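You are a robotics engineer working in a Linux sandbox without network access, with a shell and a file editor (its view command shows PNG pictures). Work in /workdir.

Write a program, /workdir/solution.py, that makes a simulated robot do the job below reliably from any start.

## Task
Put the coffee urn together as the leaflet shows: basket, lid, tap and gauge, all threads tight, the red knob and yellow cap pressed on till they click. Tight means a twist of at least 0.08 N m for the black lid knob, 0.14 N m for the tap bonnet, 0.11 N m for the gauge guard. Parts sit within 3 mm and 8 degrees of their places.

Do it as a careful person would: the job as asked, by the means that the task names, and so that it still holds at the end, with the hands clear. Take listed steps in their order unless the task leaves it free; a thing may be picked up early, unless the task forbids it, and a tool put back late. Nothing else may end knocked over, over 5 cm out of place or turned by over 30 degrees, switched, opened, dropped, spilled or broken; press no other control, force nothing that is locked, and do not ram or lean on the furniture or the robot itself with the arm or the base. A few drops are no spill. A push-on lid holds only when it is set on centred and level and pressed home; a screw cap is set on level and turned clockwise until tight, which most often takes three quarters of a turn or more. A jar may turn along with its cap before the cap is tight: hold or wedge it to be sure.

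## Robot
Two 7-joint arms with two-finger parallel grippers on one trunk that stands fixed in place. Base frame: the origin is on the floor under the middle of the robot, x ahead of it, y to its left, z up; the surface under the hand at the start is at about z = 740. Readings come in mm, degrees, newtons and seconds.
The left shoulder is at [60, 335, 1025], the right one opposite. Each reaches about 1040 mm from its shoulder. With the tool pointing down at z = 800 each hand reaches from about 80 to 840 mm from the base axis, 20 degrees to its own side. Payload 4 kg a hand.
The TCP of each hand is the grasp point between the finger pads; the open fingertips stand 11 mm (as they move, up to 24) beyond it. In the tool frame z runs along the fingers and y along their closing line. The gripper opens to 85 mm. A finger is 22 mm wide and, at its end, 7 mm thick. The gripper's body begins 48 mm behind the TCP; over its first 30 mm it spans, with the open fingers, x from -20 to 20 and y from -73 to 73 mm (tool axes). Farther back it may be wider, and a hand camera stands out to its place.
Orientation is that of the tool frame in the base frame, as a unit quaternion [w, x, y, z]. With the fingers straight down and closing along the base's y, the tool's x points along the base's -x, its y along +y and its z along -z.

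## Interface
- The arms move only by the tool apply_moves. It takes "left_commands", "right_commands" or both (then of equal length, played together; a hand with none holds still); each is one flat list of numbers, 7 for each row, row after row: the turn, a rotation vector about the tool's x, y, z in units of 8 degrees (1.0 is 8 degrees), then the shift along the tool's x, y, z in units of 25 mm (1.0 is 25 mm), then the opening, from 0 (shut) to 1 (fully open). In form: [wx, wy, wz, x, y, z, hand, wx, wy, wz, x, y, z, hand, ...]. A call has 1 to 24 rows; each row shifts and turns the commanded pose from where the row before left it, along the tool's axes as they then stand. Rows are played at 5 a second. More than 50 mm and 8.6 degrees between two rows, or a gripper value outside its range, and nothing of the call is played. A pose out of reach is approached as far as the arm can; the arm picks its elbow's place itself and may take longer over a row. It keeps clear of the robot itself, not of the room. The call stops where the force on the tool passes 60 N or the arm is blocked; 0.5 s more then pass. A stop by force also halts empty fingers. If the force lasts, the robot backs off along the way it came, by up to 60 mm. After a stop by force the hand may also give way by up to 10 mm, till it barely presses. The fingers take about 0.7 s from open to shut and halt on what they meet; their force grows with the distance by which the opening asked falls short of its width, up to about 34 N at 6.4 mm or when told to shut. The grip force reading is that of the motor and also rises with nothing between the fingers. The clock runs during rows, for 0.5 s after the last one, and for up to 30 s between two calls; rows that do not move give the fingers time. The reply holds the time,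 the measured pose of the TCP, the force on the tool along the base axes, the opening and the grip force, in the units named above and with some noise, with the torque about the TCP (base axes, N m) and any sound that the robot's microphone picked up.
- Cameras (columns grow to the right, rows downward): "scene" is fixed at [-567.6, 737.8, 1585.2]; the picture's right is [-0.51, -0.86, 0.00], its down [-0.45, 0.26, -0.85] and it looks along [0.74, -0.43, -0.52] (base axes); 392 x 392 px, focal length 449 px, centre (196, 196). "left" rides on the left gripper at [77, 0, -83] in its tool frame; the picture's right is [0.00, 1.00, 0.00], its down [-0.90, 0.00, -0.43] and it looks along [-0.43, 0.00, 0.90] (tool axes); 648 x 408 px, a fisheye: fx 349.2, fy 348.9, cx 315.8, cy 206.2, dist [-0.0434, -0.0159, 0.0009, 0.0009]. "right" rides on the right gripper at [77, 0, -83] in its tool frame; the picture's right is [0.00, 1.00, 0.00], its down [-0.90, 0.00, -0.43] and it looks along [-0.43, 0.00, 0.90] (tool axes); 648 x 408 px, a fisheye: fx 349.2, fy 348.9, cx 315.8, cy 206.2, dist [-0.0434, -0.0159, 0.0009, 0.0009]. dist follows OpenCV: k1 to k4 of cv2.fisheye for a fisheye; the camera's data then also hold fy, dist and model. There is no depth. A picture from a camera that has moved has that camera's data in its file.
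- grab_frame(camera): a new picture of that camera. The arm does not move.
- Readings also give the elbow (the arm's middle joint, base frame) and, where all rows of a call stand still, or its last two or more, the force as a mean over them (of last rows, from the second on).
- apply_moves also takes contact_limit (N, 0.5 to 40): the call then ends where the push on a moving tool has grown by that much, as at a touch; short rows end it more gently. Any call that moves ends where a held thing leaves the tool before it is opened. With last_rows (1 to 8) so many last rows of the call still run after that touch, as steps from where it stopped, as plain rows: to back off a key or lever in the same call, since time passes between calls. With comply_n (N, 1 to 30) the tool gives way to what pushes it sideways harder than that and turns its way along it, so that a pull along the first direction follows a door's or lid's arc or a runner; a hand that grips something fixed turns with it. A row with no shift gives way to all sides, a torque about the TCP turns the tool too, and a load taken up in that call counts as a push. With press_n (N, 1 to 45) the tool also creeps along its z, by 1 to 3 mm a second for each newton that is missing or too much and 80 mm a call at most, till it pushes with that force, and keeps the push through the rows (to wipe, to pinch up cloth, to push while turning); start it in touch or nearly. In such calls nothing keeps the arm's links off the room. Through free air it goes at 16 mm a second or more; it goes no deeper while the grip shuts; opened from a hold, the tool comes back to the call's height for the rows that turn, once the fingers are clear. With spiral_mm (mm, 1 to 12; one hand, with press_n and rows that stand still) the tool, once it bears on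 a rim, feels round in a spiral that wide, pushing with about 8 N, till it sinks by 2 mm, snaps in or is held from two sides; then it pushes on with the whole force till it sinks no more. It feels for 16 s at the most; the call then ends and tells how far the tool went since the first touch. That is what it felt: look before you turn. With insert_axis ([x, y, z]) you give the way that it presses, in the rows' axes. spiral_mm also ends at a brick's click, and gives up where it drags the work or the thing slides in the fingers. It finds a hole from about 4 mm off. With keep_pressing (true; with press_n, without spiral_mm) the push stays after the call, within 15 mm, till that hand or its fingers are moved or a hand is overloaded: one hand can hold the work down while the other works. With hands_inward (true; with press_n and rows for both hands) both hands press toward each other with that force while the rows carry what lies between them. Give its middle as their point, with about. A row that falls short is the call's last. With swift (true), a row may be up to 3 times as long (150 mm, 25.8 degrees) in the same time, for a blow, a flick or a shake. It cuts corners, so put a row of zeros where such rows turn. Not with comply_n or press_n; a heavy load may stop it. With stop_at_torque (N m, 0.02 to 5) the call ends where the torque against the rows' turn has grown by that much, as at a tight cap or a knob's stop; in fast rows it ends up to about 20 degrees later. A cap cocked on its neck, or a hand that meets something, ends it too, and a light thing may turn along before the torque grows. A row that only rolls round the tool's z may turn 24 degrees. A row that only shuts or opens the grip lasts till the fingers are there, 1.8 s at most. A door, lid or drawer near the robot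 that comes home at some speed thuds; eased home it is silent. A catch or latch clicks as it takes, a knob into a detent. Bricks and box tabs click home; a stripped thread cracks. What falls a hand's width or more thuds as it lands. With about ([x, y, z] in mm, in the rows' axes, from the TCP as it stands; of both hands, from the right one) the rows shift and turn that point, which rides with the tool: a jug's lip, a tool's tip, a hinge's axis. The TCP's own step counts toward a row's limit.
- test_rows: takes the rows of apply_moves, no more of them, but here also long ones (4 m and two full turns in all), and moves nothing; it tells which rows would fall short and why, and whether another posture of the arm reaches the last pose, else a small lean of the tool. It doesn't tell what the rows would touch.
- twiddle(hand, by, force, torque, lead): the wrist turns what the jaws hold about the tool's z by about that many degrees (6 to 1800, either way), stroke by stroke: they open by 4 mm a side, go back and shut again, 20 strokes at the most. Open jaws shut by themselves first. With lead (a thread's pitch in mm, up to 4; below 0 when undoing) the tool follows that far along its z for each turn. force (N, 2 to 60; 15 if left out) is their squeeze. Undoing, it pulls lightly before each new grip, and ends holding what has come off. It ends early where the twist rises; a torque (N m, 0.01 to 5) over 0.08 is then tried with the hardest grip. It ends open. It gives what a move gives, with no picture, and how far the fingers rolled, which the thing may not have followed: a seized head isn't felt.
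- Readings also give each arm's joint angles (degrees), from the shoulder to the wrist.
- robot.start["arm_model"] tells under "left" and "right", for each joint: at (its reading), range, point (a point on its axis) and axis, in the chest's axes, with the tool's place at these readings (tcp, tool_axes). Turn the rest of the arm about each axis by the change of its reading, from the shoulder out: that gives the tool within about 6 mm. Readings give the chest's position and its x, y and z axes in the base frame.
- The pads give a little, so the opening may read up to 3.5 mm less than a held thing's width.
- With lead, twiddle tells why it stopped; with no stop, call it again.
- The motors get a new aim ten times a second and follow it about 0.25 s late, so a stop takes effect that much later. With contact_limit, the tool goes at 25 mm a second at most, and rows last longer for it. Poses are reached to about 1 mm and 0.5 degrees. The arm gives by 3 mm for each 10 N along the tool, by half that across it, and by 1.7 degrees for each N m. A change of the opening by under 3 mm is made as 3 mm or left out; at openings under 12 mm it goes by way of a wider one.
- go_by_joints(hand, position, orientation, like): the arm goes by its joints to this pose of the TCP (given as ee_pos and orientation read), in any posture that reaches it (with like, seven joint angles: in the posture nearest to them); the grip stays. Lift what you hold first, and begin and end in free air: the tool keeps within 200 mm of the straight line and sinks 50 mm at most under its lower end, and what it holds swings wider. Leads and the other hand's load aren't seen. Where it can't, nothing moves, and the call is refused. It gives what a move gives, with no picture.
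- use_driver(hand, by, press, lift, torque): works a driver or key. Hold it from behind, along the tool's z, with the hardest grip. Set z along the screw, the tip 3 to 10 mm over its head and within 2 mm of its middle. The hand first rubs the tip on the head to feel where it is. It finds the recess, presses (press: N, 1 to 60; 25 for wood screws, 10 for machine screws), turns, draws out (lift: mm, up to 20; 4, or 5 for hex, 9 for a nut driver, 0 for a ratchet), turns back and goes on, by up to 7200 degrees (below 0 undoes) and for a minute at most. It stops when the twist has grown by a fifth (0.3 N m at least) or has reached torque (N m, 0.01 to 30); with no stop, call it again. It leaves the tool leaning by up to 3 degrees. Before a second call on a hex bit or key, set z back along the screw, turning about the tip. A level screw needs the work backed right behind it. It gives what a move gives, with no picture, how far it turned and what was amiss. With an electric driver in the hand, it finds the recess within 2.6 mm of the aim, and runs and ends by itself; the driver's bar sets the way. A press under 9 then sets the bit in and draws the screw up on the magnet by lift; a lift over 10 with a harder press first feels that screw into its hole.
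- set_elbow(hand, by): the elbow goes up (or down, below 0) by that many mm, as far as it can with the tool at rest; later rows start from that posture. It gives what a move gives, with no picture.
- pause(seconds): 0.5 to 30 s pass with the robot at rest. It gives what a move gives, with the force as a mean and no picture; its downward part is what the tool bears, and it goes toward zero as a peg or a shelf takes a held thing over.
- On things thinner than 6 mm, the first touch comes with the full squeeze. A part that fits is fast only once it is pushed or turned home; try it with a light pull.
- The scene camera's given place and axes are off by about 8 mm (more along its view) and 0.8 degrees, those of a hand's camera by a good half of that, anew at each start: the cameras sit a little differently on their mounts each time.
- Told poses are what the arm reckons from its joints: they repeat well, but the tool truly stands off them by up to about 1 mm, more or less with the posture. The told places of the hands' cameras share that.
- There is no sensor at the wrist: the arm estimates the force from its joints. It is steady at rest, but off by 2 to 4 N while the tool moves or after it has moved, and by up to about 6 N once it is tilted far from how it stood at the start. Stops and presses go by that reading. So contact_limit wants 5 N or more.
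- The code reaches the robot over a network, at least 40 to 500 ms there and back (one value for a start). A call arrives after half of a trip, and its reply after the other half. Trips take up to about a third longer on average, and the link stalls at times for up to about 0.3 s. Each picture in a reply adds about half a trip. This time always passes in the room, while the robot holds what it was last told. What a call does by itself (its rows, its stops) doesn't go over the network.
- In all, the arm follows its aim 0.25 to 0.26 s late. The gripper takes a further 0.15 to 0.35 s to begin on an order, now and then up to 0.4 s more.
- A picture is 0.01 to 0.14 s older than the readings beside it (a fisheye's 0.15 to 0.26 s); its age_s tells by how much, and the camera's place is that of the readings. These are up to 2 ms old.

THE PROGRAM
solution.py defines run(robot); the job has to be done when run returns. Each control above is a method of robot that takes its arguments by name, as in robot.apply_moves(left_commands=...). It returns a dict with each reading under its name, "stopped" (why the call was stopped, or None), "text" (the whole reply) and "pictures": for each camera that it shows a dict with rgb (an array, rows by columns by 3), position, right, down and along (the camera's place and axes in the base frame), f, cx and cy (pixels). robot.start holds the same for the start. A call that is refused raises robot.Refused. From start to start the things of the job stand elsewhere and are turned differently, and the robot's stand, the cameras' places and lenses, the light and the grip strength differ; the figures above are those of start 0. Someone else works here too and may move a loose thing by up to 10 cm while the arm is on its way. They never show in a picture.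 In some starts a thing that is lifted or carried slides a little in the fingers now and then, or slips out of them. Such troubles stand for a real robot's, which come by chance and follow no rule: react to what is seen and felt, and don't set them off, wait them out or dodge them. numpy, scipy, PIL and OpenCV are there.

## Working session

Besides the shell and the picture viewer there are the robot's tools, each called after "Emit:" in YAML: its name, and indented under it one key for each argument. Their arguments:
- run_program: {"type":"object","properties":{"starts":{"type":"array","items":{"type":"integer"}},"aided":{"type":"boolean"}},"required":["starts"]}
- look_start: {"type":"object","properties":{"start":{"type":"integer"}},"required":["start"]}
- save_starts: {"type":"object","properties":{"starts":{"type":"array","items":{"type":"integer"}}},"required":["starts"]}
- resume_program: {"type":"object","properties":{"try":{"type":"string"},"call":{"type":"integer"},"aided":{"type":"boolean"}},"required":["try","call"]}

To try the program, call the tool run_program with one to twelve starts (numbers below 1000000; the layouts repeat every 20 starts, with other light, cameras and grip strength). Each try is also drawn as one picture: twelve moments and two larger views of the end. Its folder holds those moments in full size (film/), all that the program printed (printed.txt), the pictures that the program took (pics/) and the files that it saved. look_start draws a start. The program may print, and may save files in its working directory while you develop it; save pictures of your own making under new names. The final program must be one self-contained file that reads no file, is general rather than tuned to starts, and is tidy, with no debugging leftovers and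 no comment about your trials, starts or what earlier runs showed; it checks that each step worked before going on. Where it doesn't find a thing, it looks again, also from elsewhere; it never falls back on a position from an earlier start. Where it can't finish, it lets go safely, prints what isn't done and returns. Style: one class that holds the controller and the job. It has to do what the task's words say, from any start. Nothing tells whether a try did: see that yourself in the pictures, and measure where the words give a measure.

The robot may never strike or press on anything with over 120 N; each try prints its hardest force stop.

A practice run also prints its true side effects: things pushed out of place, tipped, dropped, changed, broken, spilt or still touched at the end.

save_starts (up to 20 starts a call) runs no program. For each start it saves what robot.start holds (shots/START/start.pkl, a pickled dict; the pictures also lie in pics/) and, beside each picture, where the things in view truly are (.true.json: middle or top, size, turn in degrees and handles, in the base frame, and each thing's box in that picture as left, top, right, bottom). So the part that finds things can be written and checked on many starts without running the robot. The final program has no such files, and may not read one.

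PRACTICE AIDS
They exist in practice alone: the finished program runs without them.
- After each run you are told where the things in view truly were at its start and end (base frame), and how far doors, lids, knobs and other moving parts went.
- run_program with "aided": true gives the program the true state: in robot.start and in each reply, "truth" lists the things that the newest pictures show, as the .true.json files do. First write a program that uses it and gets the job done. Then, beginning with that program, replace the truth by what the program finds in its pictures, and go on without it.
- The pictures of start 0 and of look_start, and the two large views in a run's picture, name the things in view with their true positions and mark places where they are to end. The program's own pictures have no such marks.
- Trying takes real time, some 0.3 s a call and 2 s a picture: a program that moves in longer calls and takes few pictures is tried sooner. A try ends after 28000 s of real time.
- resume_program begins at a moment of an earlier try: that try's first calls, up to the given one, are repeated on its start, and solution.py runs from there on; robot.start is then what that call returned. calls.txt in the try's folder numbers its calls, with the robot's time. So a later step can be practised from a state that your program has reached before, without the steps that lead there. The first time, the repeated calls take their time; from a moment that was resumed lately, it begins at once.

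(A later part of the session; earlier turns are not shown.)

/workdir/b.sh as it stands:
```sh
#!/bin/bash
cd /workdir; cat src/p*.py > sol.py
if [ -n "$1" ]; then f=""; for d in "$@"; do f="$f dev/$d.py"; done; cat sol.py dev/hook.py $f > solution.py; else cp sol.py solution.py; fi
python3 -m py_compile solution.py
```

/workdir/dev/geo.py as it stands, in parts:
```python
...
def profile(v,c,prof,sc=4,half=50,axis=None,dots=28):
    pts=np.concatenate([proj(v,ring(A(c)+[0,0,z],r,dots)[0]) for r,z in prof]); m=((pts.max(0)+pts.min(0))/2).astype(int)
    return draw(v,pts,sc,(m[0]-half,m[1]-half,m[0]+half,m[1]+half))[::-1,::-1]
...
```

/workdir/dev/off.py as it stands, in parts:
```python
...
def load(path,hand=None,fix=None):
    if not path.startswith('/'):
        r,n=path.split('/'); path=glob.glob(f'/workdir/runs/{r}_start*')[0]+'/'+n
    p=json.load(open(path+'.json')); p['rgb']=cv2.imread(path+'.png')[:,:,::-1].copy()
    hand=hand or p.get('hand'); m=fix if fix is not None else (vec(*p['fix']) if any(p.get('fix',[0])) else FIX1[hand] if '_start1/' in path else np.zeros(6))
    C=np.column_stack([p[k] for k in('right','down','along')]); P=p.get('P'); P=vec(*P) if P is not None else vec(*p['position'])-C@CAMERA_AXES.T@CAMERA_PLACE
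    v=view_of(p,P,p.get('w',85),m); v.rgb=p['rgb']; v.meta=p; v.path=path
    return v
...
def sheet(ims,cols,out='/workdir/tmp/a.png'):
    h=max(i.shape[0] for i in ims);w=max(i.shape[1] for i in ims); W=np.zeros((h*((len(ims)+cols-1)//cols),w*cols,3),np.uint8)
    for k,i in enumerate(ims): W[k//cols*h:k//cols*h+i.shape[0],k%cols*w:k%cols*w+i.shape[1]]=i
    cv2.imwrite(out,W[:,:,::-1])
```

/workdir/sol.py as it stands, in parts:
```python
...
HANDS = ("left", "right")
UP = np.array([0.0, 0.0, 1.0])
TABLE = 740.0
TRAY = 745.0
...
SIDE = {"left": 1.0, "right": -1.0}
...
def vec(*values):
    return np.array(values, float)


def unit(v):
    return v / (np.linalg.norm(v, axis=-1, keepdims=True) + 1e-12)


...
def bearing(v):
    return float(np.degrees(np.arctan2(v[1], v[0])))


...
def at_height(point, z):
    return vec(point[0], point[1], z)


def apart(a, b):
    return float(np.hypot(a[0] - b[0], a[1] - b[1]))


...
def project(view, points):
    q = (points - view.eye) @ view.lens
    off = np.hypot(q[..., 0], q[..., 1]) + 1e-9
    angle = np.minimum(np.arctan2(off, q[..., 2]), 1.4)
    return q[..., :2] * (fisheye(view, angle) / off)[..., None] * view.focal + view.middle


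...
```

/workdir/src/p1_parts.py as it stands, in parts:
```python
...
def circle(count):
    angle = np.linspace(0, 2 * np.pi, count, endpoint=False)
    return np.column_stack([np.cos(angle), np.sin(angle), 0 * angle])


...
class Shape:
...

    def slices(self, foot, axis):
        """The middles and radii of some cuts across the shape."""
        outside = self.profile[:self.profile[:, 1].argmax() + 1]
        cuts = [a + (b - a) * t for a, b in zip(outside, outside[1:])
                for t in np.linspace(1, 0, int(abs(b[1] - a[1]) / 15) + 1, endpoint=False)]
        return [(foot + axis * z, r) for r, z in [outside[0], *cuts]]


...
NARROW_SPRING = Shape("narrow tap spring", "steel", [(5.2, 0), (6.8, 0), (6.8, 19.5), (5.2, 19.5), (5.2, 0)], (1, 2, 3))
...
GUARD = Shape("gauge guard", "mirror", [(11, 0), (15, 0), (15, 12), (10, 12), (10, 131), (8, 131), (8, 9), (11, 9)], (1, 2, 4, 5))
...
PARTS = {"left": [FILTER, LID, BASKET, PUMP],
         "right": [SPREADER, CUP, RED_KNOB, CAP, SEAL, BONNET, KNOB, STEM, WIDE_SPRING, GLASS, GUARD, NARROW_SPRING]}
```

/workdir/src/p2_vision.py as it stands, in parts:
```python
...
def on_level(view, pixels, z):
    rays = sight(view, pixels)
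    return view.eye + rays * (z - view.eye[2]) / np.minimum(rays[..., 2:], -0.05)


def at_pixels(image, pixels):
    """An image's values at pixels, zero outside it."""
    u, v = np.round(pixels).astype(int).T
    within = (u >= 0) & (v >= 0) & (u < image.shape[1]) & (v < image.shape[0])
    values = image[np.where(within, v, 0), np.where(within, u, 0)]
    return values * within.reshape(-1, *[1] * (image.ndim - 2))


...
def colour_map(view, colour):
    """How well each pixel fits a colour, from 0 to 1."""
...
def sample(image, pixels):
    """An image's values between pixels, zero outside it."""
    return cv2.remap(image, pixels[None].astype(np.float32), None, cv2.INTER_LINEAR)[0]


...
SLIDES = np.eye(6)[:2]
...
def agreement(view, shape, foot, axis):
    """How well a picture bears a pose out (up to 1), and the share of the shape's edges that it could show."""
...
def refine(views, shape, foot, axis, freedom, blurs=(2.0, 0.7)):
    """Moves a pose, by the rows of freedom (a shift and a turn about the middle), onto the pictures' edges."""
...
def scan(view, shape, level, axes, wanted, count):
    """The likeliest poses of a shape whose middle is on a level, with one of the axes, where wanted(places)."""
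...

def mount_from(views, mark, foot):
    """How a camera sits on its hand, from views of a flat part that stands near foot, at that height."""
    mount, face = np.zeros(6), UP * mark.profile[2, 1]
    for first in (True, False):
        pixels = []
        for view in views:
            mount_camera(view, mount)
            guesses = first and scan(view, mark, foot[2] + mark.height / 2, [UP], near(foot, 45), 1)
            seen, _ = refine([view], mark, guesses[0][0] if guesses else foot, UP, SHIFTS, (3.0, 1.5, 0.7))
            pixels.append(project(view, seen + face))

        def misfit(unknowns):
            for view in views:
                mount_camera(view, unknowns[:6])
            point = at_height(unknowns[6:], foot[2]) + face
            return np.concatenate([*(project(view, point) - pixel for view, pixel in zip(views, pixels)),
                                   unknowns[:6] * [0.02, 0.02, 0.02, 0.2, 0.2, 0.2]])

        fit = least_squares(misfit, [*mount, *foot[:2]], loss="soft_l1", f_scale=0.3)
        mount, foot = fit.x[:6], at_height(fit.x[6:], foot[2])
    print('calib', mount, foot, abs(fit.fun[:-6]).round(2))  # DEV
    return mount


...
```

View /workdir/tmp/a.png

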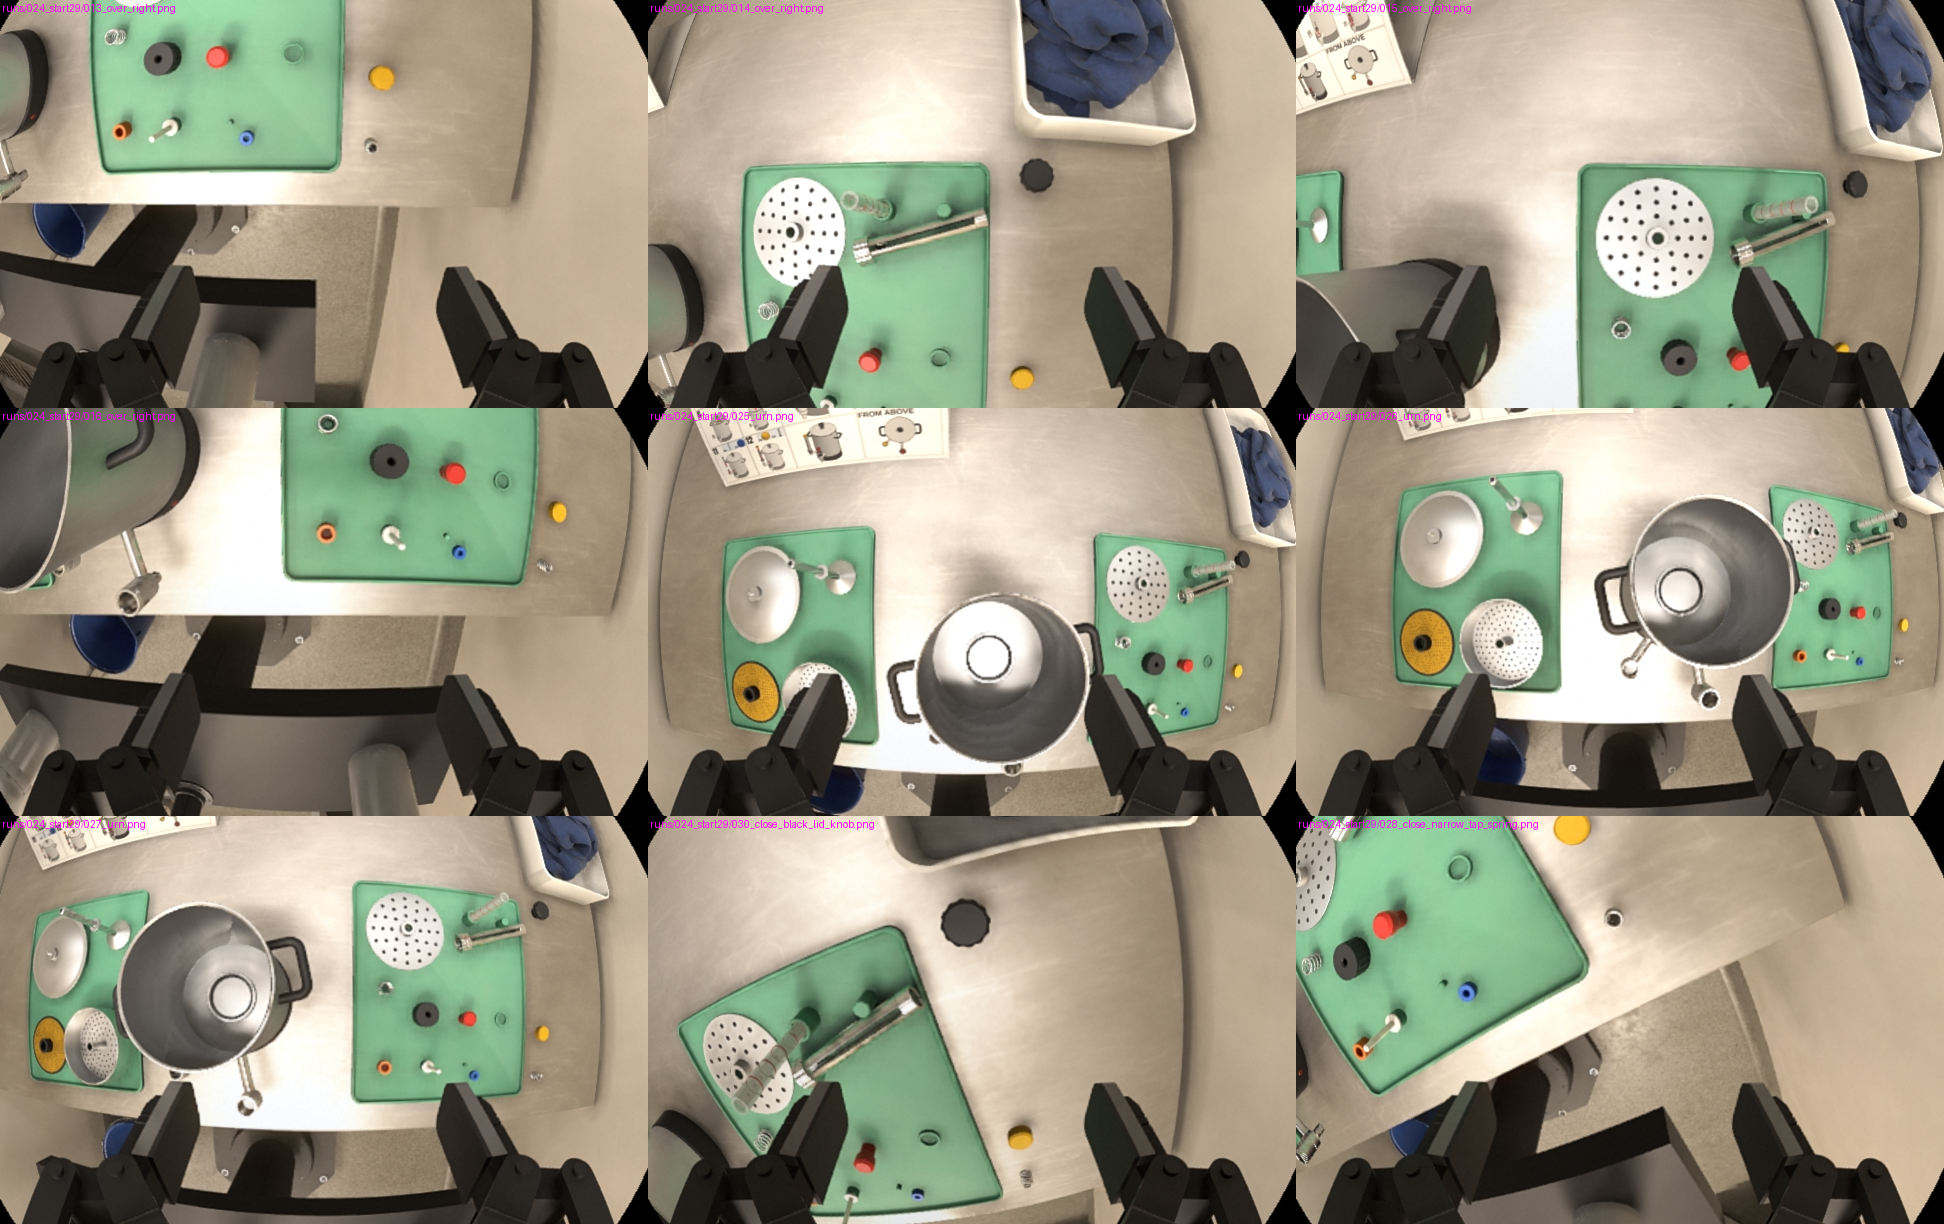

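```bash
cd /workdir && cat >> dev/off.py <<'E'
def runviews(run,pat='*',fix=True):
    d=glob.glob(f'/workdir/runs/{run}_start*')[0] if '_' not in run else '/workdir/runs/'+run
    M={}
    for f in sorted(glob.glob(d+'/[0-9]*.json')):
        p=json.load(open(f))
        if any(p['fix']): M[p['hand']]=vec(*p['fix'])
    out=[]
    for f in sorted(glob.glob(d+f'/{pat}.json')):
        out.append(load(f[:-5],fix=M.get(json.load(open(f))['hand'],np.zeros(6)) if fix else np.zeros(6)))
    return out
def rect(v,z,x0,x1,y0,y1,s=2):
    X,Y=np.meshgrid(np.arange(x1,x0,-1/s),np.arange(y1,y0,-1/s),indexing='ij')
    p=project(v,np.stack([X,Y,z+0*X],-1)).astype(np.float32)
    return cv2.remap(v.rgb,p,None,cv2.INTER_LINEAR)
E
cat > dev/t5.py <<'E'
from off import *
V=runviews('024','01[45]*')
ims=[]
for z in(820,850,880):
    a,b=[rect(v,z,650,900,-680,-430).astype(int) for v in V]; im=((a+b)//2).astype(np.uint8)
    for k in range(0,500,100): im[k,::4]=(255,0,0); im[::4,k]=(255,0,0)
    ims.append(im)
sheet(ims,3)
E
cd dev; python3 t5.py; grep -h -o '"name": "[a-z ]*"' ../runs/024_start29/*.json | sort | uniq -c | sort -n | head -4
```

```text
      1 "name": "urn tap tray"
     12 "name": "gauge cap"
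     27 "name": "narrow tap spring"
     29 "name": "seat cup"
```

View /workdir/tmp/a.png

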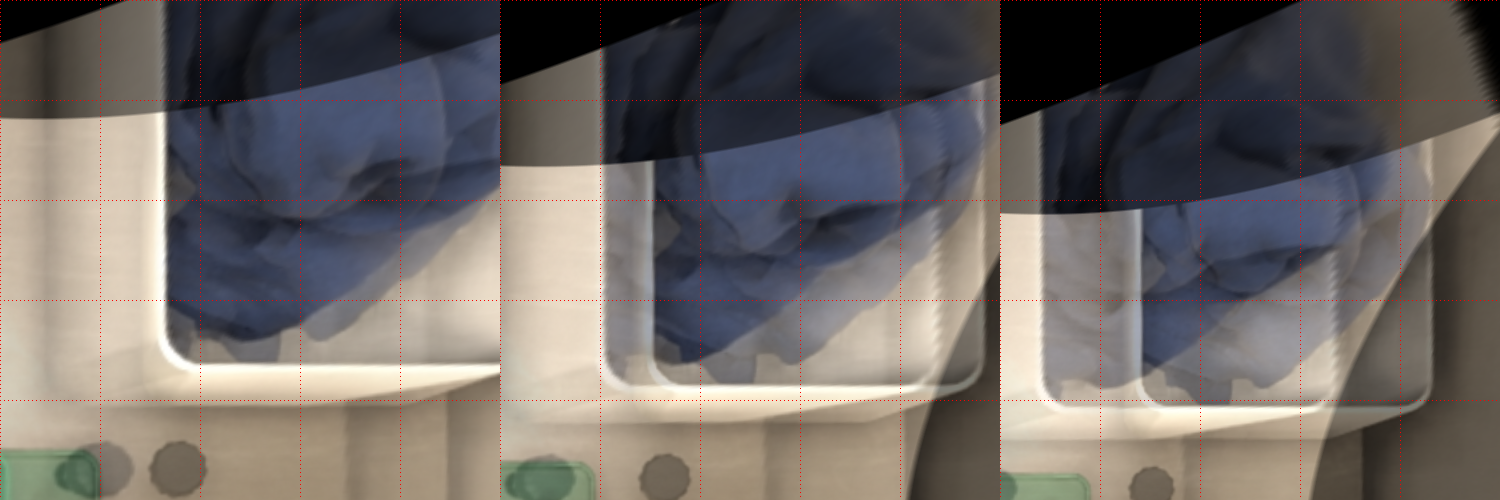

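```bash
cd /workdir
python3 - <<'E'
p=open('src/p1_parts.py').read()
p=p.replace('''    def slices(self''','''    def lying(self):
        """The slope of the axis and the height of the middle when the shape lies on its side."""
        slopes = np.radians(np.arange(-40, 40, 0.5))
        heights = (np.outer(np.cos(slopes), self.profile[:, 0])
                   - np.outer(np.sin(slopes), self.profile[:, 1] - self.height / 2)).max(1)
        return slopes[heights.argmin()], heights.min()

    def slices(self''')
open('src/p1_parts.py','w').write(p)
s=open('src/p2_vision.py').read()
s=s.replace('''def mount_from(''','''def support(views, shape, foot, axis):
    """How well the pictures together bear a pose out."""
    scores, shares = np.array([agreement(view, shape, foot, axis) for view in views]).T
    return float(scores @ shares ** 2 / max((shares ** 2).sum(), 0.8))


def floor_at(views, place, radius):
    """The height of what a thing stands on: the green tray or the table."""
    around = at_height(place, TRAY) + circle(24) * (radius + 5)
    green = np.concatenate([sample(colour_map(view, "green"), pixels)[at_pixels(view.free, pixels)]
                            for view in views for pixels in [project(view, around)]])
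    return TRAY if green.sum() > 0.3 * len(green) else TABLE


def freedom_of(axis):
    """The ways in which a thing may be shifted on its floor."""
    if abs(axis[2]) > 0.9:
        return SLIDES
    return [[*(2 * unit(at_height(axis, 0))), 0, 0, 0], [*unit(np.cross(UP, axis)), 0, 0, 0], [0, 0, 0, 0, 0, 1.5]]


def search(views, shape, wanted, toppled, count=3):
    """Poses of a loose part as (support, foot, axis), the best first."""
    attitudes = [([UP], shape.height / 2, 1.0)]
    if toppled:
        slope, height = shape.lying()
        turns = circle(max(int(shape.height / 2), 18))
        attitudes += [(turns * np.cos(slope) + UP * np.sin(slope), height, 0.9), ([-UP], shape.height / 2, 0.85)]
    found = []
    for axes, height, weight in attitudes:
        for view in views:
            for foot, axis in scan(view, shape, TRAY - 2 + height, axes, wanted, count):
                middle = foot + axis * shape.height / 2
                middle = on_level(view, project(view, middle), floor_at(views, middle, shape.radius) + height)
                showing = [v for v in views if v is view or at_pixels(v.free, project(v, middle[None]))[0]]
                pose = refine(showing, shape, middle - axis * shape.height / 2, axis, freedom_of(axis))
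                found.append((weight * support(showing, shape, *pose), *pose))
    best = []
    for entry in sorted(found, key=lambda entry: -entry[0]):
        if all(apart(middle_of(shape, *entry[1:]), middle_of(shape, *other[1:])) > 12 for other in best):
            best.append(entry)
    return best


def middle_of(shape, foot, axis):
    return foot + axis * shape.height / 2


def mount_from(''')
open('src/p2_vision.py','w').write(s)
E
./b.sh; cat > dev/t6.py <<'E'
from off import *
def T(views):
    K={}
    for v in views:
        for t in v.meta['truth'] or []: K[t['name']]=t
    return K
for run in sys.argv[1:]:
  for h in HANDS:
    V=runviews(run,'*over_'+h); K=T(V+runviews(run,'*close*'))
    for p in PARTS[h]:
        t=time.time(); r=search(V,p,lambda q:(q[:,0]>200)&(q[:,0]<880)&(q[:,1]*SIDE[h]>20)&(abs(q[:,1])<700),p in(GUARD,NARROW_SPRING))
        c=vec(*K[p.name]['centre']) if p.name in K else np.zeros(3)
        print('%-18s %.1fs'%(p.name,time.time()-t),' | '.join('%.2f %s%s'%(s,(middle_of(p,f,a)-c).round(1 if k==0 else 0),'' if a[2]>.9 else 'L%d'%bearing(a) if a[2]>-.9 else 'D') for k,(s,f,a) in enumerate(r[:3])))
E
cd dev; python3 t6.py 024
```

```text
mesh filter        0.7s 0.91 [-3.5  3.8  0. ] | 0.27 [  15. -136.    0.] | 0.26 [159. -46.  -5.]
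urn lid            0.5s 0.81 [-4.1  3.6  0.5] | 0.25 [-156. -130.    0.] | 0.23 [16. 22.  0.]
coffee basket      0.5s 0.69 [-2.6  3.9  0. ] | 0.31 [145. 104.  -5.] | 0.26 [ -6. 147.   0.]
pump tube          0.4s 0.53 [-4.1  2.7  0.5] | 0.17 [-156.   -0.   -4.] | 0.13 [-284.   89.   -4.]
water spreader     0.5s 0.81 [-0.8  0.5  0. ] | 0.23 [ 166. -311.   -5.] | 0.23 [16. 17.  0.]
seat cup           0.6s 0.67 [-0.7  0.3  0. ] | 0.04 [  68. -124.    0.] | 0.03 [-109.  -11.   -5.]
red tap knob       0.8s 0.50 [-1.   0.5  0.5] | 0.01 [-69. 125.   0.] | 0.00 [348. 357.  -4.]
gauge cap          0.7s 0.71 [-1.6 -1.3 -0.5] | 0.04 [-160.  268.   -0.] | 0.01 [-46. 280.   4.]
gauge seal         0.6s 0.36 [-0.7  0.4  0.5] | 0.07 [-90. 274.  -4.] | 0.06 [-157.  345.   -4.]
tap bonnet         0.5s 0.54 [-0.8  0.3  0.5] | 0.41 [ 185. -232.   -4.] | 0.18 [-181.  143.   -4.]
black lid knob     0.5s 0.58 [-1.4  0.5  0. ] | 0.38 [-187.  231.    5.] | 0.31 [-368.  373.    0.]
tap stem           0.7s 0.64 [-0.7  0.4  0. ] | 0.34 [200.  34.  -5.] | 0.18 [ -23. -210.   -5.]
wide basket spring 0.7s 0.61 [-0.8  0.4 -0.2] | 0.60 [ 90. -35.  -5.] | 0.59 [-110.   -0.   -0.]
gauge tube         0.7s 0.52 [-0.3  0.2  0. ] | 0.29 [-261.  305.   -5.] | 0.28 [-328.  147.   -5.]
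gauge guard        10.5s 0.44 [-0.1 -2.5 -2.2]L-73 | 0.36 [ 117. -206.   -7.]L-91 | 0.34 [ 112. -163.   -7.]L-89
narrow tap spring  4.9s 0.74 [223.2 241.3  -0.2] | 0.51 [133. 276.   5.] | 0.43 [ 23. 276.   5.]
```

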